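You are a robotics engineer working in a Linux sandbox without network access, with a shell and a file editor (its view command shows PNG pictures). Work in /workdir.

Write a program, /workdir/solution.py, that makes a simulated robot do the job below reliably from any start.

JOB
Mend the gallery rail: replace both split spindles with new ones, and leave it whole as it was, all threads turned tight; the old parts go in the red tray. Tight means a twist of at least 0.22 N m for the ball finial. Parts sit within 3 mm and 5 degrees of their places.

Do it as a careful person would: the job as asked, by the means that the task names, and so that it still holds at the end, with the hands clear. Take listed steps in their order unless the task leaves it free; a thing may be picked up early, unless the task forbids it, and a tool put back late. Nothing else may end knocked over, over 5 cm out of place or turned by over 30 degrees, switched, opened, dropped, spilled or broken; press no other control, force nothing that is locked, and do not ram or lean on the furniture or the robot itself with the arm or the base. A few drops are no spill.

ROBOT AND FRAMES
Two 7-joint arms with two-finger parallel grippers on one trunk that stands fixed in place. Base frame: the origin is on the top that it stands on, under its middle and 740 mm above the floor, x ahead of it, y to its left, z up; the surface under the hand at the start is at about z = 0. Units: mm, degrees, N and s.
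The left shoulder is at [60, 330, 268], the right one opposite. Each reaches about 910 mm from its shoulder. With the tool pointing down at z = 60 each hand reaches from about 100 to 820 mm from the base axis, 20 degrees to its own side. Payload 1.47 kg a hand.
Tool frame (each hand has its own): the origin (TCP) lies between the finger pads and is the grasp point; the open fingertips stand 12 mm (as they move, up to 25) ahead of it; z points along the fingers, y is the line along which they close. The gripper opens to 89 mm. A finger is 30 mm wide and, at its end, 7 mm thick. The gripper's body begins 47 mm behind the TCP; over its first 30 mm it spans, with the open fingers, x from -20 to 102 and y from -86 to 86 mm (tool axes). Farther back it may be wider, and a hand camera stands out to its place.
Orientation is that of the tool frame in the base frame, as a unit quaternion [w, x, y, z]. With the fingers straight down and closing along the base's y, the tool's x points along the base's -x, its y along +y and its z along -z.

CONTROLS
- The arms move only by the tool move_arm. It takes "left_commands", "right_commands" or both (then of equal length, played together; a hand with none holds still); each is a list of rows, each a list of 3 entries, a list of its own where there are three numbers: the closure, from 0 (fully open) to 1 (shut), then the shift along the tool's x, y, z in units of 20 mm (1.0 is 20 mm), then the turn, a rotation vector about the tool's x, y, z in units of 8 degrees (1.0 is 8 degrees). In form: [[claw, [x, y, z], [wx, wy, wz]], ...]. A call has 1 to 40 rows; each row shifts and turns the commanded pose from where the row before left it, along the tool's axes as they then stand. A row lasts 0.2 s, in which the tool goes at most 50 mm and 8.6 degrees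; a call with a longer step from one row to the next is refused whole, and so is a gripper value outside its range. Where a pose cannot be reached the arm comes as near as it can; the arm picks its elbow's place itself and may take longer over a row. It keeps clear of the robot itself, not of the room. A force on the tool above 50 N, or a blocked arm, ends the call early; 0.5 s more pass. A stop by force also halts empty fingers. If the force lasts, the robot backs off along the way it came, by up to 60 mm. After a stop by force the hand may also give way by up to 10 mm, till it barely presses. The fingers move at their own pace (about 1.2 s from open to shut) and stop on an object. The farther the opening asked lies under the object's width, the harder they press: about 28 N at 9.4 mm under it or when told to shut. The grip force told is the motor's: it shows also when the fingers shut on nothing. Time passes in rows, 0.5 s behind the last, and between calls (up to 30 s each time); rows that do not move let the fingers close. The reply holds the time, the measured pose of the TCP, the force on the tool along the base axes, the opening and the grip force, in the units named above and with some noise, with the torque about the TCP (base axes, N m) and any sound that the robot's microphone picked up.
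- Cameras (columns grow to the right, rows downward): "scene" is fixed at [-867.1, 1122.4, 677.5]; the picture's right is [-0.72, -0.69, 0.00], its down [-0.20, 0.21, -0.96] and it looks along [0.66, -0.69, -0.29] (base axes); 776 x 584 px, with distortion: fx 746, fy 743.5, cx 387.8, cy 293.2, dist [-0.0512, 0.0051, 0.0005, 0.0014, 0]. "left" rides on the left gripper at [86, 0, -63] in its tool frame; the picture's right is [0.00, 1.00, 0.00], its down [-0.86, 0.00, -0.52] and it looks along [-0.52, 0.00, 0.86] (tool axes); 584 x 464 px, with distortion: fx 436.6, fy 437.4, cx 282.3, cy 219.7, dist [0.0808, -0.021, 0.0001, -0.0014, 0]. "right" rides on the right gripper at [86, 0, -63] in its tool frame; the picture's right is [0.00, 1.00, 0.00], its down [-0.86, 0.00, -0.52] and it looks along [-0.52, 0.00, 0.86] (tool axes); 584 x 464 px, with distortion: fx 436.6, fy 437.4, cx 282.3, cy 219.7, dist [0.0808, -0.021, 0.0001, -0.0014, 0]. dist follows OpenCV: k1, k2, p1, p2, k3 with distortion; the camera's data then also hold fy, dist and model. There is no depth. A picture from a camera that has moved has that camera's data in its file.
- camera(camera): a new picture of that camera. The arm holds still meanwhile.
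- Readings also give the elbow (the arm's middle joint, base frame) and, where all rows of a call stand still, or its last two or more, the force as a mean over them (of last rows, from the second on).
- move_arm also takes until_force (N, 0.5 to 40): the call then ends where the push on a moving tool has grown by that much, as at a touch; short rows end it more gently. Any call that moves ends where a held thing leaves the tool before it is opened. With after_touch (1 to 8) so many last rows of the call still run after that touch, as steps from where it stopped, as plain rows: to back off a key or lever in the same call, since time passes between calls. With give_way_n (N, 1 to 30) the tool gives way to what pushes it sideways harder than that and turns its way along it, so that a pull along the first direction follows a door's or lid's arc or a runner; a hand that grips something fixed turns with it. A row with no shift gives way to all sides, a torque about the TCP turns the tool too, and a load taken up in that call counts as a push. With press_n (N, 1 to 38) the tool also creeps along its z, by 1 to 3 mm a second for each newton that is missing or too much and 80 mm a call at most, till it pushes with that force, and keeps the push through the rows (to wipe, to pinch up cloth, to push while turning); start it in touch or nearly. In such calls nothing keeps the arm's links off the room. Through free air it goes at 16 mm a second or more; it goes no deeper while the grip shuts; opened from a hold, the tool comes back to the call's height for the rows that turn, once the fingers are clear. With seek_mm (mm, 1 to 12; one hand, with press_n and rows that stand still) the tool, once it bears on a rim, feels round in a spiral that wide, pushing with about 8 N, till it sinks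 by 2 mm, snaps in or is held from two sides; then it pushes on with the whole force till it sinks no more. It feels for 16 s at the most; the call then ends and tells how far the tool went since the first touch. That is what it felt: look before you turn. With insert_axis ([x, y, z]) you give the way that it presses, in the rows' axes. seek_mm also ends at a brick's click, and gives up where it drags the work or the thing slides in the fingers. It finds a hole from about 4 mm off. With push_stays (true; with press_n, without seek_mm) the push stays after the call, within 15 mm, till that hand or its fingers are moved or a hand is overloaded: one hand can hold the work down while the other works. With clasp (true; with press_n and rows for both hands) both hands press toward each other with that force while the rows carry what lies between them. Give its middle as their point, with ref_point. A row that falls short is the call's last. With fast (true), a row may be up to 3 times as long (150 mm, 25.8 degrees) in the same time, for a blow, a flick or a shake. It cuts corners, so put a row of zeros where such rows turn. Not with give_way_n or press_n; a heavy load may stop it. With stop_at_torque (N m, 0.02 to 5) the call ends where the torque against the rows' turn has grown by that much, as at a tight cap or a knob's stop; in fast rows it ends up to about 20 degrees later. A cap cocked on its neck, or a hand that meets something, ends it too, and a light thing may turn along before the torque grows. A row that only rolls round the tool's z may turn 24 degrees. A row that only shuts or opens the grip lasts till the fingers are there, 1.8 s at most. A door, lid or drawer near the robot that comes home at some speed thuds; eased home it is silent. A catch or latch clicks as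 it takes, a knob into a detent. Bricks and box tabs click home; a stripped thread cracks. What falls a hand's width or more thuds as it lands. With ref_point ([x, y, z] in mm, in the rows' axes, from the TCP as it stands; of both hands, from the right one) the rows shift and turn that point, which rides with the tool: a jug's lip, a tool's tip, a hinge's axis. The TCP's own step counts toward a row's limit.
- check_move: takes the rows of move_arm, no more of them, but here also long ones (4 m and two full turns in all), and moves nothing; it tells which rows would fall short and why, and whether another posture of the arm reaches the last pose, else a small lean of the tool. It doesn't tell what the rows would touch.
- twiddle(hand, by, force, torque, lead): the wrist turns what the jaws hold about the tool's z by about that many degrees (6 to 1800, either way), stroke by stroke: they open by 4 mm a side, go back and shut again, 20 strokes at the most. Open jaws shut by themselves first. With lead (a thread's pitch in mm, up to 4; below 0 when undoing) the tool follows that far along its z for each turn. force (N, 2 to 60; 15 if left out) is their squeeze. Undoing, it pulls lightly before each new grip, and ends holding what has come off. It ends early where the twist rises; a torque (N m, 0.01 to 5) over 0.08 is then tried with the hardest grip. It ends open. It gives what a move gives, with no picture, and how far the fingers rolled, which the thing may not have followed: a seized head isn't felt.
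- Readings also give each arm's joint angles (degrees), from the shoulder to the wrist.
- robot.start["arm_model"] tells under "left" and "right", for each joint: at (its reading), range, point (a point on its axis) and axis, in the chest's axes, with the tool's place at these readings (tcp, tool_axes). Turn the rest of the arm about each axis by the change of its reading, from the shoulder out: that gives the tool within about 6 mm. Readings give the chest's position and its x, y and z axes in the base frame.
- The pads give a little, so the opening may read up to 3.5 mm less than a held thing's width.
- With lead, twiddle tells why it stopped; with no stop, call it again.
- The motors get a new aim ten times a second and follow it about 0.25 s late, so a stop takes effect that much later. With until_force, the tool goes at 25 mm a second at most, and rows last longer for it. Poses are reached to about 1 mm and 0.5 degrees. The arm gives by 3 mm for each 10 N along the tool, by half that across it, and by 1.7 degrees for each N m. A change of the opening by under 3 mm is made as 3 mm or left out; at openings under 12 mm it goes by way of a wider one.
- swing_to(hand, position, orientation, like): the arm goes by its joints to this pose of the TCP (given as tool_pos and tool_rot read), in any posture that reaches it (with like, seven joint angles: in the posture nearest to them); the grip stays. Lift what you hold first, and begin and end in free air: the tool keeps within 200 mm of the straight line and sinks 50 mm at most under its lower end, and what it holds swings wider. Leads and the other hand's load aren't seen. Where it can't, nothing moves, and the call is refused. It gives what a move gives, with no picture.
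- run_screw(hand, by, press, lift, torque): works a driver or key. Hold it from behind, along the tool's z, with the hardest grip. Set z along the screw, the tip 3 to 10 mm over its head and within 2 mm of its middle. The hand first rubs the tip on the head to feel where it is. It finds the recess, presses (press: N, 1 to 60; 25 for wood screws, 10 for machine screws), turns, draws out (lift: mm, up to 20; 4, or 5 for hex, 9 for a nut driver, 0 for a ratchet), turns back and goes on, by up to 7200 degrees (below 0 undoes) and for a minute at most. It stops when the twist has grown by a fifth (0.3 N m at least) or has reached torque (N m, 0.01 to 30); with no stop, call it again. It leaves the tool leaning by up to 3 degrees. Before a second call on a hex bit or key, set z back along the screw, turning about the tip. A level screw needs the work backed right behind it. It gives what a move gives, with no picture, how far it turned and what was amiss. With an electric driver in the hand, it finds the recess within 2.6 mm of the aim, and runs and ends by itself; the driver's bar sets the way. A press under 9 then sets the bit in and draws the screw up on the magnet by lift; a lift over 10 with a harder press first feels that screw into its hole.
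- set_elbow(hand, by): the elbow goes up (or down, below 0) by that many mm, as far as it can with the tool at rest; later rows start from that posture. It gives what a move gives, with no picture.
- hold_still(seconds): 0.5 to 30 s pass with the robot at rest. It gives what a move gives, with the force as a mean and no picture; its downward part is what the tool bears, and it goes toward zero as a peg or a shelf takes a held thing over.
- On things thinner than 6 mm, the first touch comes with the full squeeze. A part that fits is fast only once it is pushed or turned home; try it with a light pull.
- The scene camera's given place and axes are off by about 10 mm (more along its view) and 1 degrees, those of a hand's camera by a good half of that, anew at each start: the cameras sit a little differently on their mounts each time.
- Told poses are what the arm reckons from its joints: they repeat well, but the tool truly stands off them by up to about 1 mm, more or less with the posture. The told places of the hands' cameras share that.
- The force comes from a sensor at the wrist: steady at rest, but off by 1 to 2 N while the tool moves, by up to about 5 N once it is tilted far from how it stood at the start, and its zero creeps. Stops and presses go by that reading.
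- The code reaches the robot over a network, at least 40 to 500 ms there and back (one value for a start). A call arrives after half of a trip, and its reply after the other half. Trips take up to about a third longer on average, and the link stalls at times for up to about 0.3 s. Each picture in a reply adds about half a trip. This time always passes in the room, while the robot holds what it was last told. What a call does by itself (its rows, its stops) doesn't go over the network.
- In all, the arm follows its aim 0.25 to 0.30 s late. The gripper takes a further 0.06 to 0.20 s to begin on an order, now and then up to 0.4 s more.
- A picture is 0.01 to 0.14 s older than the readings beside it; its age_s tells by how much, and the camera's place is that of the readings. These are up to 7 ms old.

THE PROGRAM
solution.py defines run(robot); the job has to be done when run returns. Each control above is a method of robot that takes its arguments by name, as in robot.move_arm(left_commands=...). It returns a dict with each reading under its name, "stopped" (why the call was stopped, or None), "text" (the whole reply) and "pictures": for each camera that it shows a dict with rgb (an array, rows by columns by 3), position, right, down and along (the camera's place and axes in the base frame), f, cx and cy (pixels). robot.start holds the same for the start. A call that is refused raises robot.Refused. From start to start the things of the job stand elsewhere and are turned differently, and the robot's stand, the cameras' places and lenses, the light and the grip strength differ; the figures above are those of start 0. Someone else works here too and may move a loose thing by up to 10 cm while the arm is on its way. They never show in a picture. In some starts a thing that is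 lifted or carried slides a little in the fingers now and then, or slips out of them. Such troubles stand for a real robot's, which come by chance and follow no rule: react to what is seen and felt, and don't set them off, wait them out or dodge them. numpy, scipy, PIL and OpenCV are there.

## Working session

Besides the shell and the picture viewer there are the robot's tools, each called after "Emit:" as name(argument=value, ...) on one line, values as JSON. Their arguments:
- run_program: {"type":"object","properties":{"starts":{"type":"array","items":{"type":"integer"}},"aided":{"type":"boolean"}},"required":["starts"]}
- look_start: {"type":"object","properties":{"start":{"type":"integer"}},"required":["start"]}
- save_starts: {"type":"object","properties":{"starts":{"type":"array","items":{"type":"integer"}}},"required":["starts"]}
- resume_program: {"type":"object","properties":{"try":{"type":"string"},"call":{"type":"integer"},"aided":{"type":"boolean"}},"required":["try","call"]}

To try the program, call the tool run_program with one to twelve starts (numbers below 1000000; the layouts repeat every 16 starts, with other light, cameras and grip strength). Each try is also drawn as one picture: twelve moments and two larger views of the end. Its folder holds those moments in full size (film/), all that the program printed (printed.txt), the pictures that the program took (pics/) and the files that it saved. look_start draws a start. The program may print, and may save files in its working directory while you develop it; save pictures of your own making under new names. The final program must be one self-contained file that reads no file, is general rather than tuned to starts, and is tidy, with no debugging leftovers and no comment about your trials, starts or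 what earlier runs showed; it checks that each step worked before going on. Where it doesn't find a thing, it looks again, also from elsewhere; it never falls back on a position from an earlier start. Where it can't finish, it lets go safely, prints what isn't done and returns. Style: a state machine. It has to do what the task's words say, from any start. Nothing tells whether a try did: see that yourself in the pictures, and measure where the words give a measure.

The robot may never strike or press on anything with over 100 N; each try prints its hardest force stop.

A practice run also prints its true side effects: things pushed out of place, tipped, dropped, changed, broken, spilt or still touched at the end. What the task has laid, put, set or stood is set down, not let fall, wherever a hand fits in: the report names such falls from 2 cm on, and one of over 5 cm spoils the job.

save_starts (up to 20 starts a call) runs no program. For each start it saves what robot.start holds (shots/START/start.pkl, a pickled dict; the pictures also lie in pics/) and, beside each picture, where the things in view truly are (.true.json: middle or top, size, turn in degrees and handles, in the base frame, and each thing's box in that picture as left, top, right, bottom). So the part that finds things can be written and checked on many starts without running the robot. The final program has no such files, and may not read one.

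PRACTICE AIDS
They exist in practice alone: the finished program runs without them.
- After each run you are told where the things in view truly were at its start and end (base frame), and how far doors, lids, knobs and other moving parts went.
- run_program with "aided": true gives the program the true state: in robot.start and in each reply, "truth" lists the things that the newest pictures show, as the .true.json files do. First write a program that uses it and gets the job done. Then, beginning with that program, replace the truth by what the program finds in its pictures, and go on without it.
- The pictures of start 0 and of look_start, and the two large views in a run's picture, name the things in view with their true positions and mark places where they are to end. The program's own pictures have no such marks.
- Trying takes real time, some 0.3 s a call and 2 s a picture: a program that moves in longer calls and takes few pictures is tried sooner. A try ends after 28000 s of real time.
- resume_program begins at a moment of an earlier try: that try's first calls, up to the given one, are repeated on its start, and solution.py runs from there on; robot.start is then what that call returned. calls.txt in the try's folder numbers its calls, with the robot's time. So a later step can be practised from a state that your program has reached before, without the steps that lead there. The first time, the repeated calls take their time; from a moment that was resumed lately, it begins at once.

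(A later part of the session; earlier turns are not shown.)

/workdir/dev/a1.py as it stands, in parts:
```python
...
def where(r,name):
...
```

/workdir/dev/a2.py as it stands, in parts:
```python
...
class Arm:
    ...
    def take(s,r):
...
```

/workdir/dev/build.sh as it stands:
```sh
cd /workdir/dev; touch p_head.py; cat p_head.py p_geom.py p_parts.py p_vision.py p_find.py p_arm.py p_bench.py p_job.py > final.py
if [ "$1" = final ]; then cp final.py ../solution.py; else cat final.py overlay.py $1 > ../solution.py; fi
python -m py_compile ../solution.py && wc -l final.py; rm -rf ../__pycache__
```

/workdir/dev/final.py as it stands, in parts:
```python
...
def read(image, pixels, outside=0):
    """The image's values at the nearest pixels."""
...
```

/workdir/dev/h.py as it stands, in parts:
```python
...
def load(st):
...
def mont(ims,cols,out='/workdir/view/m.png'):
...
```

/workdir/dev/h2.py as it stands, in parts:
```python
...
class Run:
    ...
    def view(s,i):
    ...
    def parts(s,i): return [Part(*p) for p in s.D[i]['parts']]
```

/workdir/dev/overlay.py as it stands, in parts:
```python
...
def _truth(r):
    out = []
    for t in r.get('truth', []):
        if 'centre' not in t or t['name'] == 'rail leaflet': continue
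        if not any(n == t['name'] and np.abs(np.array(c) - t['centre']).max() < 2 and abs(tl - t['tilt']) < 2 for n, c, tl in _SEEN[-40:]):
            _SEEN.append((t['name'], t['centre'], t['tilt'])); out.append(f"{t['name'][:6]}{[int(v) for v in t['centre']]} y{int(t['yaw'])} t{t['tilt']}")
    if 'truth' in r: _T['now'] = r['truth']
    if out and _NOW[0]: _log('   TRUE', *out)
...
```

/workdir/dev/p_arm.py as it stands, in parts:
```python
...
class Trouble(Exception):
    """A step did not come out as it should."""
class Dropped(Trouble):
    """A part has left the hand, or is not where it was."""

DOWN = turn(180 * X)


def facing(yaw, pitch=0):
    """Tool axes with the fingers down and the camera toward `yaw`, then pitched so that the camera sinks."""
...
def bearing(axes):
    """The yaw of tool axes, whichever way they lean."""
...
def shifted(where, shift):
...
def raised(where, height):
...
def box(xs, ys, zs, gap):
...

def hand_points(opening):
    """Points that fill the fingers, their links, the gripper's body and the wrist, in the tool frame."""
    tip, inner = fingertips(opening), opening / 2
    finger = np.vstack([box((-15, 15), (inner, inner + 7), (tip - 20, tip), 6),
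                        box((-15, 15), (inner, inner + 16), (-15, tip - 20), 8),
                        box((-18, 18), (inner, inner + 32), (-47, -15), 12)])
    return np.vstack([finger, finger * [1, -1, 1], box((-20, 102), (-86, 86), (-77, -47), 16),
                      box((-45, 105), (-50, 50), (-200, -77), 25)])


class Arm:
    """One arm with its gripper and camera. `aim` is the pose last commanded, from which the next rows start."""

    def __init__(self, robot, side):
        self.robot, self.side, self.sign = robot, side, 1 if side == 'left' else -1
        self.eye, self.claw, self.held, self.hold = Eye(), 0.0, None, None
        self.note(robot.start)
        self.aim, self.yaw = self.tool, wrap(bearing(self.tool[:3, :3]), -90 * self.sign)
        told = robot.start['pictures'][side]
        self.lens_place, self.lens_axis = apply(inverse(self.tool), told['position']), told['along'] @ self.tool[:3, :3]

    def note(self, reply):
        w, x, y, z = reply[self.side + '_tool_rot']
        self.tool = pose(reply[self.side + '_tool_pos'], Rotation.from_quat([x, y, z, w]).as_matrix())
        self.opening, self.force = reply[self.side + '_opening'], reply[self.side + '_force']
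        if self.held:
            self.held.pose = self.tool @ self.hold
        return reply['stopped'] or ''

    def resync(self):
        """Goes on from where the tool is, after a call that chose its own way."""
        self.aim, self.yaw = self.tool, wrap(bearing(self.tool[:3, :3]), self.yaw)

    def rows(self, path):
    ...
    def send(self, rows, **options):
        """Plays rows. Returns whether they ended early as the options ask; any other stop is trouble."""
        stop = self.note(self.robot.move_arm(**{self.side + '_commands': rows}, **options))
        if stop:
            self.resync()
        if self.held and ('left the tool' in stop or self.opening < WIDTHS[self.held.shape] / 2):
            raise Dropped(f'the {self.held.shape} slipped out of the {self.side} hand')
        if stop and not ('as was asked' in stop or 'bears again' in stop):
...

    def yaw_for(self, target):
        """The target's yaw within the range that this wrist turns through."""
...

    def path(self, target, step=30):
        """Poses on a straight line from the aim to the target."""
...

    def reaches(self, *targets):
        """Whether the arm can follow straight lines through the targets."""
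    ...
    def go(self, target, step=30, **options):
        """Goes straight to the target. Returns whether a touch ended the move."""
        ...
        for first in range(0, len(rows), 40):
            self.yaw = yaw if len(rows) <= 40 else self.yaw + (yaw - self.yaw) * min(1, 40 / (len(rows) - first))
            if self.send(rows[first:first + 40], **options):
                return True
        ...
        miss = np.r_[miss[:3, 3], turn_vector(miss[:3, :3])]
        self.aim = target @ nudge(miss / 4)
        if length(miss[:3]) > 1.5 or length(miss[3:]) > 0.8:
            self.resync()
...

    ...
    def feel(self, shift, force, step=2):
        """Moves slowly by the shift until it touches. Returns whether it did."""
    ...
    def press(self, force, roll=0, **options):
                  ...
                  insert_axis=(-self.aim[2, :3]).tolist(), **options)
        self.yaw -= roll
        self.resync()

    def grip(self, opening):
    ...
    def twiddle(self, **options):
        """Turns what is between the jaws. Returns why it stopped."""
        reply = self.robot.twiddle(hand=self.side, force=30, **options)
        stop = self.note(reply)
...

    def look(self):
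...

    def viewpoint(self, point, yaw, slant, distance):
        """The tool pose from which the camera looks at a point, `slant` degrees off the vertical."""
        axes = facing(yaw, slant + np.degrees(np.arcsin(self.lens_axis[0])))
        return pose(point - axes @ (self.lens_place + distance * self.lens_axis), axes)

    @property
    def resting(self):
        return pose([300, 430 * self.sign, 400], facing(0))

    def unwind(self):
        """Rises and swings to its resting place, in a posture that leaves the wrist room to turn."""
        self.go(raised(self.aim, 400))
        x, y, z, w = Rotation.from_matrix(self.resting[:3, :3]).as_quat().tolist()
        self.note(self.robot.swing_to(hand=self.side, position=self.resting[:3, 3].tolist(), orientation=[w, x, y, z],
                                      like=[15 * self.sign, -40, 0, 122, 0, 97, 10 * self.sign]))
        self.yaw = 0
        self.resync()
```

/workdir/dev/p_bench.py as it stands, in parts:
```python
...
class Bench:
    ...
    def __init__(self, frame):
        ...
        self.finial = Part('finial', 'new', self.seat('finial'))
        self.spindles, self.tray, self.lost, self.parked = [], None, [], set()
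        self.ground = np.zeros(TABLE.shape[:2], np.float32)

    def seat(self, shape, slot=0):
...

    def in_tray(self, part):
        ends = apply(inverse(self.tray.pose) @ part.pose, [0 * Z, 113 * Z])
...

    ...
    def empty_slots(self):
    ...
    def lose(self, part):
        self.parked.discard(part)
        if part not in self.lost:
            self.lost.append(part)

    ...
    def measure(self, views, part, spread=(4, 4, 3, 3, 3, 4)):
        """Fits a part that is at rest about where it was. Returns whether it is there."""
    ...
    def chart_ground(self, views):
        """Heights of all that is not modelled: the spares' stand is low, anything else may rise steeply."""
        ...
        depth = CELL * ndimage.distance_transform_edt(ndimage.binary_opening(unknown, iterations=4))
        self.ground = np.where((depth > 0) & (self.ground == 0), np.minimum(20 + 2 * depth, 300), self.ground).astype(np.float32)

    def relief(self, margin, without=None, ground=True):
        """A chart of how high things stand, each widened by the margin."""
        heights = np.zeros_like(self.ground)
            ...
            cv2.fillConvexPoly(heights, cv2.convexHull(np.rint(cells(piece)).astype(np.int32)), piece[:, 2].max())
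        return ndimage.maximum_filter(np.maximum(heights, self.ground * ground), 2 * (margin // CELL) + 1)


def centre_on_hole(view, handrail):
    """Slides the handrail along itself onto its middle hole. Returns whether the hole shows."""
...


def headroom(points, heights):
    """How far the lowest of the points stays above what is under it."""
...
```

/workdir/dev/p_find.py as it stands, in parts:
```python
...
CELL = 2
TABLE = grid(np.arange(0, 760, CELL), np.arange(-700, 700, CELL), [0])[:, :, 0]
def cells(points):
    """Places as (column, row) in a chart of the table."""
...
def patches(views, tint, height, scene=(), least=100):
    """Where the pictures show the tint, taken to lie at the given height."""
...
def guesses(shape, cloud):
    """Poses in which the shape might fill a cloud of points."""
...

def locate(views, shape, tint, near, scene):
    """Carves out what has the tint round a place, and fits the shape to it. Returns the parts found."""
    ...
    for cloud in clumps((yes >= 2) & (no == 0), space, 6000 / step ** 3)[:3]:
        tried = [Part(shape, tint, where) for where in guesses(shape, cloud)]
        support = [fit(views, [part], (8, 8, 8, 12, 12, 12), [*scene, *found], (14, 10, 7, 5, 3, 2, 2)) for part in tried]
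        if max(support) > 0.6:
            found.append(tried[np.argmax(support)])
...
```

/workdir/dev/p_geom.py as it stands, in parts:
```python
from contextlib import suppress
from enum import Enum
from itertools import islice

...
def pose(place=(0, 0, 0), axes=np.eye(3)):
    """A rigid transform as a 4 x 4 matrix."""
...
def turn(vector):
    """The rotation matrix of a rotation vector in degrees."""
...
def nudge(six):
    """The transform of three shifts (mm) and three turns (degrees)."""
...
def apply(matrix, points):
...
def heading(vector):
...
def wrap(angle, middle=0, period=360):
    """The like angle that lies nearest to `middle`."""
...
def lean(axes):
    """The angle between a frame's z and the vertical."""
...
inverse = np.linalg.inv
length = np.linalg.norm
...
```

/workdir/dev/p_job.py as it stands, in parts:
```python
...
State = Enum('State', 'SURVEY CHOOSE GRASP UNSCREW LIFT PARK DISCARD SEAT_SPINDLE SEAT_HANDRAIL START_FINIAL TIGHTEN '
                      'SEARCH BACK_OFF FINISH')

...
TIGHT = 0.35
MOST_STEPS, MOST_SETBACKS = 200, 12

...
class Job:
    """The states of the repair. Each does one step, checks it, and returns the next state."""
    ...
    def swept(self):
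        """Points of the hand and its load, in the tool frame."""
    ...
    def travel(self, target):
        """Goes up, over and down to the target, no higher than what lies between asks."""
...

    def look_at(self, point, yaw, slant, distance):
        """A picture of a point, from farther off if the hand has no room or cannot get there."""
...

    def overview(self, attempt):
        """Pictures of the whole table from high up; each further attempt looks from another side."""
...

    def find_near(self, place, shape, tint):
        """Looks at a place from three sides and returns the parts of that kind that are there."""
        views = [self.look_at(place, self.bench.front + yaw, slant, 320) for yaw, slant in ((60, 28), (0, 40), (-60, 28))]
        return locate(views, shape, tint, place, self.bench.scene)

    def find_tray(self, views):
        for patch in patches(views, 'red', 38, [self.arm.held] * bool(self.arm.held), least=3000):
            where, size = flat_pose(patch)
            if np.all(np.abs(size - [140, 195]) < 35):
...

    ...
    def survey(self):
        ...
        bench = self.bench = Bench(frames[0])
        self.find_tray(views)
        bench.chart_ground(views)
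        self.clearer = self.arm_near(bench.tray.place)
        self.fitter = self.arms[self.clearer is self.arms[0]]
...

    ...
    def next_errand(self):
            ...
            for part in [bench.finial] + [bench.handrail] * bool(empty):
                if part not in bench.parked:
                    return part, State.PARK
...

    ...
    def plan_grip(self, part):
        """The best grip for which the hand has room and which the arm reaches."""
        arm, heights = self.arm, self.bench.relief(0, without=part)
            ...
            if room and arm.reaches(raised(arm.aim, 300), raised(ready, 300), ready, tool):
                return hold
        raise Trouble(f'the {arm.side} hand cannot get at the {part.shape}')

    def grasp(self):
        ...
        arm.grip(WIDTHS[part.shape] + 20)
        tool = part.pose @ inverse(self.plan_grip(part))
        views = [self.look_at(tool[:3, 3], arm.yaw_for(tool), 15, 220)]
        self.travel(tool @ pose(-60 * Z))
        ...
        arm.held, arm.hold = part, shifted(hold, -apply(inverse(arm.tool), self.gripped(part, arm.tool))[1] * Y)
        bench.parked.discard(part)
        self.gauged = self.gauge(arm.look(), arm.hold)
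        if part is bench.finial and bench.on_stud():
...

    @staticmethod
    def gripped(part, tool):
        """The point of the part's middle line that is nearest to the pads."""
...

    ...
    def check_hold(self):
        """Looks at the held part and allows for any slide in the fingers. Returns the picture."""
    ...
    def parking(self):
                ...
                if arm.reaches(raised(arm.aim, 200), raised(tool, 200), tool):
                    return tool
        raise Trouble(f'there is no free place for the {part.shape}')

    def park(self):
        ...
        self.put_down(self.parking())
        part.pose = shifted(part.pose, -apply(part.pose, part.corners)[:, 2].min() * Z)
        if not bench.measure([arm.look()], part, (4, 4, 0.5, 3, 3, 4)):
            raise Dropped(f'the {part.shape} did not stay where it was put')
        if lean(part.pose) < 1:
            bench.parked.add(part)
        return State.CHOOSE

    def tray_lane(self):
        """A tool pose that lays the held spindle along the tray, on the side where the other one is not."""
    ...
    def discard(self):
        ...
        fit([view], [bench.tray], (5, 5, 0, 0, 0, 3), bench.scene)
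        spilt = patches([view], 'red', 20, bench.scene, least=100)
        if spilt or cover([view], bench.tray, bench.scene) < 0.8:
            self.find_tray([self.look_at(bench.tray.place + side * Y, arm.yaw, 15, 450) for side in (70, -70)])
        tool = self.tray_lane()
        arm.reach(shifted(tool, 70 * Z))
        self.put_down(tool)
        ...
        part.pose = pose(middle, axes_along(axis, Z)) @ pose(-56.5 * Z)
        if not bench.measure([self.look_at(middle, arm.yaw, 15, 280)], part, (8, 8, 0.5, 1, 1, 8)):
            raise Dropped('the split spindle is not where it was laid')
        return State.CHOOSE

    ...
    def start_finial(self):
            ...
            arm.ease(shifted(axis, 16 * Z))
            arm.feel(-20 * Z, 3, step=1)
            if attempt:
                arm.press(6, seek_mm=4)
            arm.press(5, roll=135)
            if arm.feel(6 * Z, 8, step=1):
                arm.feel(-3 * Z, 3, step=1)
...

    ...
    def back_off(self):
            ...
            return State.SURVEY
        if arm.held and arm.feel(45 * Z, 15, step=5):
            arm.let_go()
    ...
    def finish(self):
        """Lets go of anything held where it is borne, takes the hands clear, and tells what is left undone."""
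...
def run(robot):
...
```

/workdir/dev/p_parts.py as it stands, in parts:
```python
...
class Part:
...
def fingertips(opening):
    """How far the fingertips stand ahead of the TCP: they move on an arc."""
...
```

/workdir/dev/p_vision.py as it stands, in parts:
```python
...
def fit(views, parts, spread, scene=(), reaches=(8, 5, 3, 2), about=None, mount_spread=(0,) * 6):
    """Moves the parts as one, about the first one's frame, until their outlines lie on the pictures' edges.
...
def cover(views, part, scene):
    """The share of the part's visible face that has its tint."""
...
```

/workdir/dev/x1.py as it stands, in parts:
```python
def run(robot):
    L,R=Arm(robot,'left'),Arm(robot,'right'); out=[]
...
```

```bash
cd /workdir; awk '/STATE TIGHTEN/{f=1} f{print; n++} n>12{exit}' runs/013_start18/log.txt | grep -v TRUE| cut -c1-200; awk '/STATE CHOOSE \(.finial., .new.\) State.START/{f=1} f{print; n++} n>50{exit}' runs/013_start18/log.txt | grep "move\|TROU" | cut -c1-150 | head -8
sed -i 's/^def run(robot):/def run(robot):\n    robot=_Spy(robot); _T["job"]=type("J",(),{"bench":None})/' dev/x1.py; sed -i "s/ if 'centre' not in t or t\['name'\] == 'rail leaflet': continue/ if 'centre' not in t or 'tilt' not in t or t['name'] == 'rail leaflet': continue/" dev/overlay.py; sh dev/build.sh x1.py
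```

```text
[631] STATE TIGHTEN ('finial', 'new') State.START_FINIAL
[699]    twid l [204.8  74.1 161.3] yaw 85 pitch 0 F [0.  0.2 0.4] o 48.5 q4,7 153.0 -175.0 {'force': 30, 'by': 1800, 'lead': 1.25, 'torque': 0.35} 
[764]    twid l [205.4  75.7 158.5] yaw 94 pitch -0 F [0.4 0.4 0.2] o 48.5 q4,7 155.0 -176.0 {'force': 30, 'by': 1800, 'lead': 1.25, 'torque': 0.35} 
[788]    twid l [205.   75.8 158.8] yaw -83 pitch -0 F [0.1 0.3 0.3] o 48.5 q4,7 157.0 -19.0 {'force': 30, 'by': 1800, 'lead': 1.25, 'torque': 0.35} the twist at the wrist rose to the torque asked for
[789]    move l [205.   75.7 158.8] yaw -83 pitch -0 F [0.1 0.3 0.4] o 60.4 q4,7 157.0 -19.0  
[796]    move l [205.7  76.1 201.8] yaw 177 pitch -0 F [0.1 0.6 0.3] o 60.4 q4,7 144.0 175.0  
[797]    move l [205.   75.5 201.6] yaw 176 pitch -0 F [0.1 0.5 0.2] o 60.4 q4,7 144.0 175.0  
[797] STATE CHOOSE ('finial', 'new') State.START_FINIAL
[797]    check left hand would fall short: row 1, 2, 3, 4, 5 (row 1: the arm would meet the robot's body; short by 16.0 mm and 0.0 degrees; another posture of the arm reaches the last pose)
[797]    check left hand would fall short: row 1, 2, 3, 4, 5 (row 1: the arm would meet the robot's body; short by 36.0 mm and 0.0 degrees; another posture of the arm reaches the last pose)
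[803]    move l [205.   75.5 201.5] yaw 176 pitch -0 F [0.2 0.5 0.3] o 88.7 q4,7 144.0 175.0  
[806]    move l [204.9  75.8 212.6] yaw 176 pitch -0 F [0.1 0.6 0.5] o 88.7 q4,7 143.0 175.0  
[807]    move l [205.8  76.4 213.5] yaw 177 pitch -0 F [0.1 0.5 0.3] o 88.7 q4,7 143.0 175.0  
[812]    move l [299.  430.8 399.3] yaw 0 pitch -0 F [0.2 0.4 0.4] o 88.7 q4,7 122.0 -11.0  
[813]    move l [298.8 430.5 399.4] yaw 0 pitch -0 F [0.  0.6 0.2] o 88.7 q4,7 122.0 -11.0  
[814]    move r [ 299.9 -430.1  399.7] yaw 0 pitch -0 F [-0.1  0.1  0. ] o 37.6 q4,7 123.0 -24.0  
[816]    move l [358.6 320.3 379.2] yaw 0 pitch -16 F [0.1 0.7 0.2] o 88.7 q4,7 135.0 3.0  
[819]    move l [359.6  40.  379.2] yaw 0 pitch -16 F [0.5 0.4 0.3] o 88.7 q4,7 116.0 38.0  
1227 final.py
```

Emit:
run_program(starts=[2], aided=true)

```text
start 2: the program ran to its end; ended at 38 s after 25 calls; force stops 0; side effects: none; picture: runs/015_start2/film.png
truly, at the start (base frame, mm): turned spindle middle [205.0, 240.0, 67.0], turned -90.0 degrees; turned spindle middle [242.0, 403.0, 65.0], turned -90.0 degrees; turned spindle middle [205.0, 130.0, 67.0], turned -90.0 degrees; turned spindle middle [242.0, 347.0, 65.0], turned -90.0 degrees; turned spindle middle [205.0, -35.0, 67.0], turned -90.0 degrees; turned spindle middle [205.0, -90.0, 67.0], turned -90.0 degrees; handrail middle [205.0, 75.0, 122.0], turned -90.0 degrees; ball finial middle [205.0, 75.0, 157.0], turned -90.0 degrees; split spindle middle [205.0, 185.0, 67.0], turned -90.0 degrees; split spindle middle [205.0, 20.0, 67.0], turned -90.0 degrees; scrap tray top [275.0, -245.0, 4.0], turned -90.0 degrees; gallery rail base middle [205.0, 75.0, 72.0], turned -90.0 degrees; red tray middle [275.0, -245.0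, 20.0], turned -90.0 degrees
truly, at the end (base frame, mm): turned spindle middle [205.0, 240.0, 67.0], turned -90.0 degrees; turned spindle middle [242.0, 403.0, 65.0], turned -90.0 degrees; turned spindle middle [205.0, 130.0, 67.0], turned -90.0 degrees; turned spindle middle [242.0, 347.0, 65.0], turned -90.0 degrees; turned spindle middle [205.0, -35.0, 67.0], turned -90.0 degrees; turned spindle middle [205.0, -90.0, 67.0], turned -90.0 degrees; handrail middle [205.0, 75.0, 122.0], turned -90.0 degrees; ball finial middle [205.0, 75.0, 157.0], turned -90.0 degrees; split spindle middle [205.0, 185.0, 67.0], turned -90.0 degrees; split spindle middle [205.0, 20.0, 67.0], turned -90.0 degrees; scrap tray top [275.0, -245.0, 4.0], turned -90.0 degrees; gallery rail base middle [205.0, 75.0, 72.0], turned -90.0 degrees
```

```bash
cd /workdir; python - <<'EOF'
exec(open('/workdir/dev/h2.py').read())
ims=[]
for rgb,hp,g in pickle.load(open('runs/015_start2/hand.pkl','rb')):
    im=np.clip(rgb*1.3,0,255).astype(np.uint8)[...,::-1].copy()
    g=g.reshape(11,11,2)
    for i in range(11):
        for j in range(11): cv2.circle(im,tuple(np.rint(g[i,j]).astype(int).tolist()),2 if (i==5 or j==8) else 1,(0,255,255),-1)
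    ims.append(im[40:464,100:484])
mont(ims,3)
EOF
```

```text
(no output)
```

View /workdir/view/m.png

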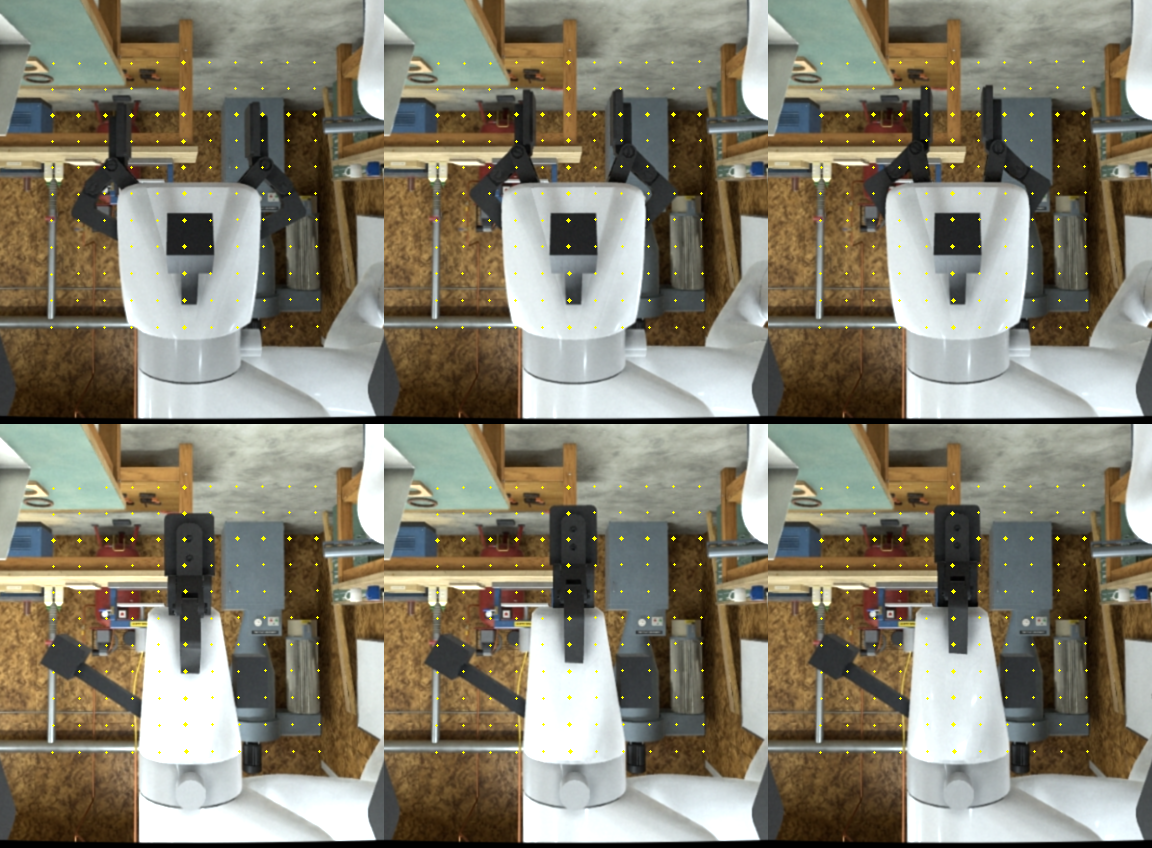

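```bash
cd /workdir; cat > dev/ed.py <<'EOF'
def sub(f,a,b):
    f='/workdir/dev/'+f; s=open(f).read(); assert s.count(a)==1,(f,a[:60],s.count(a)); open(f,'w').write(s.replace(a,b))
def between(f,a,b,new):
    f='/workdir/dev/'+f; s=open(f).read(); assert s.count(a)==1,(f,a,s.count(a)); i=s.index(a); j=s.index(b,i+1) if b else len(s); open(f,'w').write(s[:i]+new+s[j:])
A,J,B,F,V,P,G='p_arm.py p_job.py p_bench.py p_find.py p_vision.py p_parts.py p_geom.py'.split()
EOF
python - <<'EOF'
exec(open('dev/ed.py').read())
between(A,'def hand_points','class Arm','''def hand_points(opening):
    """Points that fill the fingers with their links, the gripper's body, the wrist and the camera, in the tool frame."""
    finger = np.vstack([box((-15, 15), (0, 7), (-20, 0), 6), box((-15, 15), (0, 14), (-45, -20), 8)]
                       + [box((-11, 11), (0, 16 + out), (-44 - out, -42 - out), 8) for out in range(2, 36, 8)])
    finger += [0, opening / 2, fingertips(opening)]
    return np.vstack([finger, finger * [1, -1, 1], box((-24, 24), (-56, 56), (-90, -47), 12), box((-40, 40), (-56, 56), (-160, -90), 16),
                      box((-50, 50), (-50, 50), (-230, -160), 25), box((62, 108), (-18, 18), (-100, -48), 12)])


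''')
sub(A,"DOWN = turn(180 * X)\n","DOWN = turn(180 * X)\nSHOULDERS = {'left': np.array([60, 330, 268]), 'right': np.array([60, -330, 268])}\n")
sub(A,"        self.aim, self.yaw = self.tool, wrap(bearing(self.tool[:3, :3]), -90 * self.sign)\n","        self.resync()\n")
sub(A,"        if self.held:\n            self.held.pose = self.tool @ self.hold\n","        self.roll = reply[self.side + '_joint angles'][6]\n        if self.held:\n            self.held.pose = self.tool @ self.hold\n")
sub(A,"        self.aim, self.yaw = self.tool, wrap(bearing(self.tool[:3, :3]), self.yaw)\n","        self.aim, self.yaw = self.tool, wrap(bearing(self.tool[:3, :3]), self.outward(self.tool) + self.sign * self.roll)\n")
between(A,'    def yaw_for','    def path','''    def outward(self, where):
        """The yaw at which the wrist is in the middle of its range there."""
        return heading(where[:3, 3] - SHOULDERS[self.side])

    def yaw_for(self, target):
        """The target's yaw within the range that the wrist turns through."""
        yaw = wrap(bearing(target[:3, :3]), self.yaw)
        return yaw if abs(yaw - self.yaw) < 10 else wrap(yaw, self.outward(target))

''')
sub(A,"            self.yaw = yaw if len(rows) <= 40 else self.yaw + (yaw - self.yaw) * min(1, 40 / (len(rows) - first))\n","")
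sub(A,"        self.aim = target @ nudge(miss / 4)\n","        self.aim, self.yaw = target @ nudge(miss / 4), yaw\n")
sub(A,"        self.yaw -= roll\n","")
between(A,"        reply = self.robot.twiddle","        self.resync()","        stop = self.note(self.robot.twiddle(hand=self.side, force=30, **options))\n")
sub(A,"        self.yaw = 0\n","")

sub(B,"self.spindles, self.tray, self.lost, self.parked = [], None, [], set()","self.spindles, self.tray, self.lost = [], None, []")
sub(B,"        self.parked.discard(part)\n","")
sub(B,"    def in_tray(self, part):",'''    def off_rail(self, part):
        """Whether the part lies where it does not hinder the work on the spindles."""
        x, y, z = np.abs(apply(inverse(self.base.pose) @ part.pose, part.corners)).T
        return z.max() < 65 and not np.any((x < 40) & (y < 200))

    def in_tray(self, part):''')
sub(B,'''np.minimum(20 + 2 * depth, 300), self.ground).astype(np.float32)
''','''np.minimum(20 + 2 * depth, 300), self.ground).astype(np.float32)
        for shoulder in SHOULDERS.values():
            self.ground[length(TABLE[..., :2] - shoulder[:2], axis=-1) < 75] = shoulder[2] + 75
''')
sub(B,'''def centre_on_hole''','''    def way_out(self, part, distance):
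        """The level shift that takes a lying part farthest from other things without climbing."""
        heights, corners = self.relief(0, without=part), apply(part.pose, part.corners)
        room = ndimage.distance_transform_edt(heights < 5)
        shifts = [distance * turn(angle * Z)[:, 0] for angle in range(0, 360, 30)]
        climbs = [-min(headroom(corners + share * shift, heights) for share in (0.2, 0.4, 0.7, 1)) for shift in shifts]
        return max((shift for shift, climb in zip(shifts, climbs) if climb < max(min(climbs), 0) + 4),
                   key=lambda shift: np.minimum(read(room, cells(corners + shift)), 50).mean())


def centre_on_hole''')
s=open('dev/'+B).read().replace("// CELL) + 1)\n\n\n    def way_out","// CELL) + 1)\n\n    def way_out"); open('dev/'+B,'w').write(s)

sub(F,"def locate(views, shape, tint, near, scene):","def locate(views, shape, tint, near, scene, seats=()):")
sub(F,'''        tried = [Part(shape, tint, where) for where in guesses(shape, cloud)]
        support = [fit(views, [part], (8, 8, 8, 12, 12, 12), [*scene, *found], (14, 10, 7, 5, 3, 2, 2)) for part in tried]
''','''        tried = [Part(shape, tint, where) for where in seats]
        tried = [part for part in tried if length(part.middle - cloud.mean(axis=0)) < 40]
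        tried += [Part(shape, tint, where) for where in guesses(shape, cloud)]
        support = [fit(views, [part], (8, 8, 8, 12, 12, 12), [*scene, *found], (14, 10, 7, 5, 3, 2, 2)) * (part.lowest > -5)
                   for part in tried]
''')
sub(P,'''    @property
    def showing''','''    @property
    def lowest(self):
        return apply(self.pose, self.corners)[:, 2].min()

    @property
    def showing''')

sub(J,"'SEARCH BACK_OFF FINISH')","'SEARCH DRAG BACK_OFF FINISH')")
sub(J,"MOST_STEPS, MOST_SETBACKS = 200, 12","FIRM_PULL = 4.5  # less than the rail weighs, more than any one part\nMOST_STEPS, MOST_REPEATS = 200, 4")
between(J,"    def look_at","    def overview",'''    def viewpoint(self, point, yaw, slant, distance):
        """A pose for looking at a point, farther off if the hand has no room or cannot get there; or None."""
        arm, heights, points = self.arm, self.bench.relief(14, without=self.arm.held), self.swept()
        for farther in range(0, 240, 40):
            target = arm.viewpoint(point, yaw, slant, distance + farther)
            if headroom(apply(target, points), heights) > 15 and arm.reaches(raised(arm.aim, target[2, 3]), target):
                return target
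        return None

    def look_from(self, point, ways, distance, most=1):
        """Pictures of a point from the first of the ways, each a yaw and a slant, that the arm can take."""
        views = []
        for yaw, slant in ways:
            target = self.viewpoint(point, yaw, slant, distance) if len(views) < most else None
            if target is not None:
                self.travel(target)
                views.append(self.arm.look())
        if len(views) < min(most, 2):
            raise Trouble(f'the {self.arm.side} camera does not get a view of {point.round()}')
        return views

    def look_at(self, point, yaw, slant, distance):
        return self.look_from(point, [(yaw, slant), (self.bench.front, 20)], distance)[0]

''')
between(J,"    def find_near","    def find_tray",'''    def find_near(self, place, shape, tint):
        """Looks at a place from three sides and returns the parts of that kind that are there."""
        bench, ways = self.bench, ((60, 28), (0, 40), (-60, 28), (0, 10), (120, 20), (-120, 20))
        views = self.look_from(place, [(bench.front + yaw, slant) for yaw, slant in ways], 320, most=3)
        seats = [bench.seat(shape, slot) for slot in (bench.empty_slots() if shape == 'spindle' else [0])]
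        return locate(views, shape, tint, place, bench.scene, seats)

''')
sub(J,"        bench.chart_ground(views)\n        return State.CHOOSE","        self.find_tray(views)\n        bench.chart_ground(views)\n        return State.CHOOSE")
sub(J,"                if part not in bench.parked:","                if not bench.off_rail(part):")
sub(J,"        bench.parked.discard(part)\n","")
sub(J,"        if lean(part.pose) < 1:\n            bench.parked.add(part)\n","")
sub(J,"-apply(part.pose, part.corners)[:, 2].min() * Z)\n        if not bench.measure([arm.look()]","-part.lowest * Z)\n        if not bench.measure([arm.look()]")
sub(J,'''        """The best grip for which the hand has room and which the arm reaches."""''','''        """The tool pose of the best grip for which the hand has room and which the arm reaches, or None."""''')
sub(J,'''                return hold
        raise Trouble(f'the {arm.side} hand cannot get at the {part.shape}')
''','''                return tool
        return None
''')
sub(J,'''        tool = part.pose @ inverse(self.plan_grip(part))
        views =''','''        tool = self.plan_grip(part)
        if tool is None:
            return State.DRAG
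        views =''')
sub(J,'''        tool = part.pose @ inverse(self.plan_grip(part))
        arm.ease''','''        tool = self.plan_grip(part)
        if tool is None:
            return State.DRAG
        arm.ease''')
sub(J,'''    @staticmethod
    def gripped''','''    def drag(self):
        """Draws a part that the fingers cannot get round into the open with their tips."""
        arm, bench, part = self.arm, self.bench, self.part
        way, heights = bench.way_out(part, 60), bench.relief(4, without=part)
        line = part.pose[:3, 1 if part.shape == 'handrail' else 2] * np.ptp(part.corners, axis=0).max()
        arm.grip(0)
        for pitch, along, yaw in product((0, 25), (0, 0.3, -0.3), (0, 90, -90, 180)):
            spot = part.middle + along * line
            spot[2] = read(bench.relief(2), cells(spot))
            tool = pose(spot, facing(heading(way) + yaw, pitch)) @ pose(-fingertips(0) * Z)
            if headroom(apply(tool, hand_points(0)), heights) > 1 and arm.reaches(raised(arm.aim, 300), raised(tool, 300), tool):
                self.travel(shifted(tool, 40 * Z))
                if arm.feel(-50 * Z, 3):
                    arm.go(shifted(arm.aim, -2 * Z))
                    arm.feel(way, 15, step=4)
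                arm.go(shifted(arm.aim, 50 * Z), 15)
                raise Dropped(f'the {part.shape} had to be drawn into the open')
        raise Trouble(f'the {arm.side} hand cannot get at the {part.shape}')

    @staticmethod
    def gripped''')
between(J,"        spilt = patches([view]","        tool = self.tray_lane()\n        arm.reach",'''        if patches([view], 'red', 20, bench.scene, least=300) or cover([view], bench.tray, bench.scene) < 0.6:
            self.find_tray([self.look_at(bench.tray.place + side * Y, bench.front, 15, 450) for side in (70, -70)])
            self.travel(shifted(self.tray_lane(), 110 * Z))
            self.check_hold()
''')
sub(J,'''        if not bench.measure([self.look_at(middle, arm.yaw, 15, 280)], part, (8, 8, 0.5, 1, 1, 8)):
''','''        view = self.look_at(middle, arm.yaw, 15, 280)
        fit([view], [part], (8, 8, 0, 0, 0, 8), bench.scene, (24, 14, 9, 5, 3), pose(middle))
        if cover([view], part, bench.scene) < 0.6:
''')
sub(J,"            if arm.feel(6 * Z, 8, step=1):","            if arm.feel(6 * Z, FIRM_PULL, step=1) or arm.force[2] < unloaded - FIRM_PULL:")
sub(J,"            arm.feel(-20 * Z, 3, step=1)\n","            unloaded = arm.force[2]\n            arm.feel(-20 * Z, 3, step=1)\n")
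sub(J,"        if arm.held and arm.feel(45 * Z, 15, step=5):","        if arm.held and arm.feel(45 * Z, FIRM_PULL, step=5):")
between(J,"def run(robot):",None,'''def run(robot):
    job, state, setbacks = Job(robot), State.SURVEY, Counter()
    for _ in range(MOST_STEPS):
        if state is State.FINISH or max(setbacks.values(), default=0) > MOST_REPEATS:
            break
        try:
            state = getattr(job, state.name.lower())()
        except (Trouble, robot.Refused) as trouble:
            print(f'{state.name}: {trouble}')
            setbacks[state, job.part] += 1
            if isinstance(trouble, Dropped):
                job.bench.lose(job.part)
            state = State.SEARCH if isinstance(trouble, Dropped) else State.BACK_OFF
    job.finish()
''')
sub(G,"from contextlib","from collections import Counter\nfrom contextlib")
sub(G,"import islice","import islice, product")
EOF
sh dev/build.sh
```

```text
1293 final.py
```

Emit:
run_program(starts=[2,3,8,13,18,19], aided=true)

```text
start 2: the program ran to its end; ended at 800 s after 342 calls; force stops 0; side effects: none; picture: runs/016_start2/film.png
truly, at the start (base frame, mm): turned spindle middle [205.0, 240.0, 67.0], turned -90.0 degrees; turned spindle middle [242.0, 403.0, 65.0], turned -90.0 degrees; turned spindle middle [205.0, 130.0, 67.0], turned -90.0 degrees; turned spindle middle [242.0, 347.0, 65.0], turned -90.0 degrees; turned spindle middle [205.0, -35.0, 67.0], turned -90.0 degrees; turned spindle middle [205.0, -90.0, 67.0], turned -90.0 degrees; handrail middle [205.0, 75.0, 122.0], turned -90.0 degrees; ball finial middle [205.0, 75.0, 157.0], turned -90.0 degrees; split spindle middle [205.0, 185.0, 67.0], turned -90.0 degrees; split spindle middle [205.0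, 20.0, 67.0], turned -90.0 degrees; scrap tray top [275.0, -245.0, 4.0], turned -90.0 degrees; gallery rail base middle [205.0, 75.0, 72.0], turned -90.0 degrees; red tray middle [275.0, -245.0, 20.0], turned -90.0 degrees
truly, at the end (base frame, mm): turned spindle middle [204.0, 240.0, 67.0], turned -90.0 degrees; turned spindle middle [205.0, 20.0, 67.0], turned -90.0 degrees; turned spindle middle [205.0, 130.0, 67.0], turned -90.0 degrees; turned spindle middle [205.0, 186.0, 67.0], turned -90.0 degrees; turned spindle middle [205.0, -34.0, 67.0], turned -90.0 degrees; turned spindle middle [205.0, -90.0, 67.0], turned -90.0 degrees; handrail middle [205.0, 75.0, 122.0], turned -90.0 degrees; ball finial middle [205.0, 75.0, 157.0], turned -48.0 degrees; split spindle middle [280.0, -233.0, 15.0], turned 90.0 degrees; split spindle middle [282.0, -265.0, 15.0], turned 90.0 degrees; scrap tray top [275.0, -245.0, 4.0], turned -90.0 degrees; red tray middle [275.0, -245.0, 20.0], turned -90.0 degrees
The rail is mended.

start 3: the program ran to its end; ended at 817 s after 341 calls; force stops 0; side effects: none; picture: runs/016_start3/film.png
truly, at the start (base frame, mm): turned spindle middle [205.0, 240.0, 67.0], turned -90.0 degrees; turned spindle middle [242.0, 403.0, 65.0], turned -90.0 degrees; turned spindle middle [205.0, 130.0, 67.0], turned -90.0 degrees; turned spindle middle [242.0, 347.0, 65.0], turned -90.0 degrees; turned spindle middle [205.0, -35.0, 67.0], turned -90.0 degrees; turned spindle middle [205.0, -90.0, 67.0], turned -90.0 degrees; handrail middle [205.0, 75.0, 122.0], turned -90.0 degrees; ball finial middle [205.0, 75.0, 157.0], turned -90.0 degrees; split spindle middle [205.0, 185.0, 67.0], turned -90.0 degrees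; split spindle middle [205.0, 20.0, 67.0], turned -90.0 degrees; scrap tray top [275.0, -245.0, 4.0], turned -90.0 degrees; rail leaflet middle [557.0, -134.0, 133.0], turned -89.0 degrees; gallery rail base middle [205.0, 75.0, 72.0], turned -90.0 degrees; red tray middle [275.0, -245.0, 20.0], turned -90.0 degrees
truly, at the end (base frame, mm): turned spindle middle [205.0, 241.0, 67.0], turned -90.0 degrees; turned spindle middle [205.0, 21.0, 67.0], turned -90.0 degrees; turned spindle middle [205.0, 130.0, 67.0], turned -90.0 degrees; turned spindle middle [204.0, 185.0, 67.0], turned -90.0 degrees; turned spindle middle [205.0, -35.0, 67.0], turned -90.0 degrees; turned spindle middle [205.0, -90.0, 67.0], turned -90.0 degrees; handrail middle [204.0, 75.0, 122.0], turned -90.0 degrees; ball finial middle [205.0, 75.0, 157.0], turned -54.0 degrees; split spindle middle [281.0, -222.0, 15.0], turned 93.0 degrees; split spindle middle [281.0, -275.0, 15.0], turned 89.0 degrees; scrap tray top [275.0, -245.0, 4.0], turned -90.0 degrees; red tray middle [275.0, -245.0, 20.0], turned -90.0 degrees
The rail is mended.

start 8: the program ran to its end; ended at 862 s after 334 calls; force stops 0; side effects: none; picture: runs/016_start8/film.png
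truly, at the start (base frame, mm): turned spindle middle [205.0, 190.0, 67.0], turned -90.0 degrees; turned spindle middle [242.0, 353.0, 65.0], turned -90.0 degrees; turned spindle middle [205.0, 80.0, 67.0], turned -90.0 degrees; turned spindle middle [242.0, 297.0, 65.0], turned -90.0 degrees; turned spindle middle [205.0, -85.0, 67.0], turned -90.0 degrees; turned spindle middle [205.0, -140.0, 67.0], turned -90.0 degrees; handrail middle [205.0, 25.0, 122.0], turned -90.0 degrees; ball finial middle [205.0, 25.0, 157.0], turned -90.0 degrees; split spindle middle [205.0, 135.0, 67.0], turned -90.0 degrees; split spindle middle [205.0, -30.0, 67.0], turned -90.0 degrees; scrap tray top [275.0, -295.0, 4.0], turned -90.0 degrees; rail leaflet middle [528.0, -320.0, 133.0], turned -97.0 degrees; gallery rail base middle [205.0, 25.0, 72.0], turned -90.0 degrees; red tray middle [275.0, -295.0, 20.0], turned -90.0 degrees
truly, at the end (base frame, mm): turned spindle middle [204.0, 190.0, 67.0], turned -90.0 degrees; turned spindle middle [205.0, -30.0, 67.0], turned -90.0 degrees; turned spindle middle [205.0, 80.0, 67.0], turned -90.0 degrees; turned spindle middle [204.0, 135.0, 67.0], turned -90.0 degrees; turned spindle middle [205.0, -85.0, 67.0], turned -90.0 degrees; turned spindle middle [205.0, -140.0, 67.0], turned -90.0 degrees; handrail middle [204.0, 25.0, 122.0], turned -90.0 degrees; ball finial middle [205.0, 25.0, 157.0], turned -49.0 degrees; split spindle middle [282.0, -265.0, 15.0], turned 92.0 degrees; split spindle middle [281.0, -315.0, 15.0], turned 90.0 degrees; scrap tray top [276.0, -295.0, 4.0], turned -90.0 degrees; rail leaflet middle [528.0, -320.0, 133.0], turned -97.0 degrees; red tray middle [276.0, -295.0, 20.0], turned -90.0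 degrees
The rail is mended.

start 13: the program ran to its end; ended at 1046 s after 466 calls; force stops 0; side effects: none; picture: runs/016_start13/film.png
truly, at the start (base frame, mm): turned spindle middle [205.0, 240.0, 67.0], turned -90.0 degrees; turned spindle middle [242.0, 403.0, 65.0], turned -90.0 degrees; turned spindle middle [205.0, 130.0, 67.0], turned -90.0 degrees; turned spindle middle [242.0, 347.0, 65.0], turned -90.0 degrees; turned spindle middle [205.0, -35.0, 67.0], turned -90.0 degrees; turned spindle middle [205.0, -90.0, 67.0], turned -90.0 degrees; handrail middle [205.0, 75.0, 122.0], turned -90.0 degrees; ball finial middle [205.0, 75.0, 157.0], turned -90.0 degrees; split spindle middle [205.0, 185.0, 67.0], turned -90.0 degrees; split spindle middle [205.0, 20.0, 67.0], turned -90.0 degrees; scrap tray top [275.0, -245.0, 4.0], turned -90.0 degrees; rail leaflet middle [578.0, -108.0, 133.0], turned -93.0 degrees; gallery rail base middle [205.0, 75.0, 72.0], turned -90.0 degrees; red tray middle [275.0, -245.0, 20.0], turned -90.0 degrees
truly, at the end (base frame, mm): turned spindle middle [208.0, 241.0, 67.0], turned -94.0 degrees; turned spindle middle [205.0, 20.0, 67.0], turned -106.0 degrees; turned spindle middle [206.0, 130.0, 67.0], turned -90.0 degrees; turned spindle middle [207.0, 186.0, 67.0], turned -90.0 degrees; turned spindle middle [204.0, -34.0, 67.0], turned -90.0 degrees; turned spindle middle [203.0, -89.0, 67.0], turned -90.0 degrees; handrail middle [206.0, 76.0, 122.0], turned -92.0 degrees; ball finial middle [205.0, 75.0, 157.0], turned -84.0 degrees; split spindle middle [282.0, -212.0, 15.0], turned 90.0 degrees; split spindle middle [281.0, -264.0, 15.0], turned 89.0 degrees; scrap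 tray top [275.0, -245.0, 4.0], turned -90.0 degrees; red tray middle [275.0, -245.0, 20.0], turned -90.0 degrees
SEARCH: the handrail is not to be found
The rail is mended.

start 18: the program ran to its end; ended at 793 s after 338 calls; force stops 0; side effects: none; picture: runs/016_start18/film.png
truly, at the start (base frame, mm): turned spindle middle [205.0, 240.0, 67.0], turned -90.0 degrees; turned spindle middle [242.0, 403.0, 65.0], turned -90.0 degrees; turned spindle middle [205.0, 130.0, 67.0], turned -90.0 degrees; turned spindle middle [242.0, 347.0, 65.0], turned -90.0 degrees; turned spindle middle [205.0, -35.0, 67.0], turned -90.0 degrees; turned spindle middle [205.0, -90.0, 67.0], turned -90.0 degrees; handrail middle [205.0, 75.0, 122.0], turned -90.0 degrees; ball finial middle [205.0, 75.0, 157.0], turned -90.0 degrees; split spindle middle [205.0, 185.0, 67.0], turned -90.0 degrees; split spindle middle [205.0, 20.0, 67.0], turned -90.0 degrees; scrap tray top [275.0, -245.0, 4.0], turned -90.0 degrees; gallery rail base middle [205.0, 75.0, 72.0], turned -90.0 degrees; red tray middle [275.0, -245.0, 20.0], turned -90.0 degrees; rail leaflet middle [602.0, -294.0, 133.0], turned -94.0 degrees
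truly, at the end (base frame, mm): turned spindle middle [204.0, 240.0, 67.0], turned -90.0 degrees; turned spindle middle [205.0, 20.0, 67.0], turned -90.0 degrees; turned spindle middle [205.0, 130.0, 67.0], turned -90.0 degrees; turned spindle middle [204.0, 185.0, 67.0], turned -90.0 degrees; turned spindle middle [205.0, -35.0, 67.0], turned -90.0 degrees; turned spindle middle [205.0, -90.0, 67.0], turned -90.0 degrees; handrail middle [204.0, 75.0, 122.0], turned -90.0 degrees; ball finial middle [205.0, 75.0, 157.0], turned -49.0 degrees; split spindle middle [279.0, -233.0, 15.0], turned 88.0 degrees; split spindle middle [283.0, -283.0, 15.0], turned 60.0 degrees; scrap tray top [275.0, -246.0, 4.0], turned -90.0 degrees; red tray middle [275.0, -246.0, 20.0], turned -90.0 degrees
The rail is mended.

start 19: the program ran to its end; ended at 774 s after 343 calls; force stops 0; side effects: none; picture: runs/016_start19/film.png
truly, at the start (base frame, mm): turned spindle middle [205.0, 240.0, 67.0], turned -90.0 degrees; turned spindle middle [242.0, 403.0, 65.0], turned -90.0 degrees; turned spindle middle [205.0, 130.0, 67.0], turned -90.0 degrees; turned spindle middle [242.0, 347.0, 65.0], turned -90.0 degrees; turned spindle middle [205.0, -35.0, 67.0], turned -90.0 degrees; turned spindle middle [205.0, -90.0, 67.0], turned -90.0 degrees; handrail middle [205.0, 75.0, 122.0], turned -90.0 degrees; ball finial middle [205.0, 75.0, 157.0], turned -90.0 degrees; split spindle middle [205.0, 185.0, 67.0], turned -90.0 degrees; split spindle middle [205.0, 20.0, 67.0], turned -90.0 degrees; scrap tray top [275.0, -245.0, 4.0], turned -90.0 degrees; rail leaflet middle [557.0, -134.0, 133.0], turned -89.0 degrees; gallery rail base middle [205.0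, 75.0, 72.0], turned -90.0 degrees
truly, at the end (base frame, mm): turned spindle middle [205.0, 240.0, 67.0], turned -90.0 degrees; turned spindle middle [205.0, 20.0, 67.0], turned -90.0 degrees; turned spindle middle [205.0, 130.0, 67.0], turned -90.0 degrees; turned spindle middle [205.0, 185.0, 67.0], turned -89.0 degrees; turned spindle middle [205.0, -34.0, 67.0], turned -90.0 degrees; turned spindle middle [205.0, -90.0, 67.0], turned -90.0 degrees; handrail middle [205.0, 76.0, 122.0], turned -90.0 degrees; ball finial middle [205.0, 75.0, 157.0], turned -47.0 degrees; split spindle middle [279.0, -233.0, 15.0], turned 90.0 degrees; split spindle middle [281.0, -262.0, 15.0], turned 85.0 degrees; scrap tray top [275.0, -246.0, 4.0], turned -90.0 degrees; red tray middle [275.0, -246.0, 20.0], turned -90.0 degrees
The rail is mended.
```

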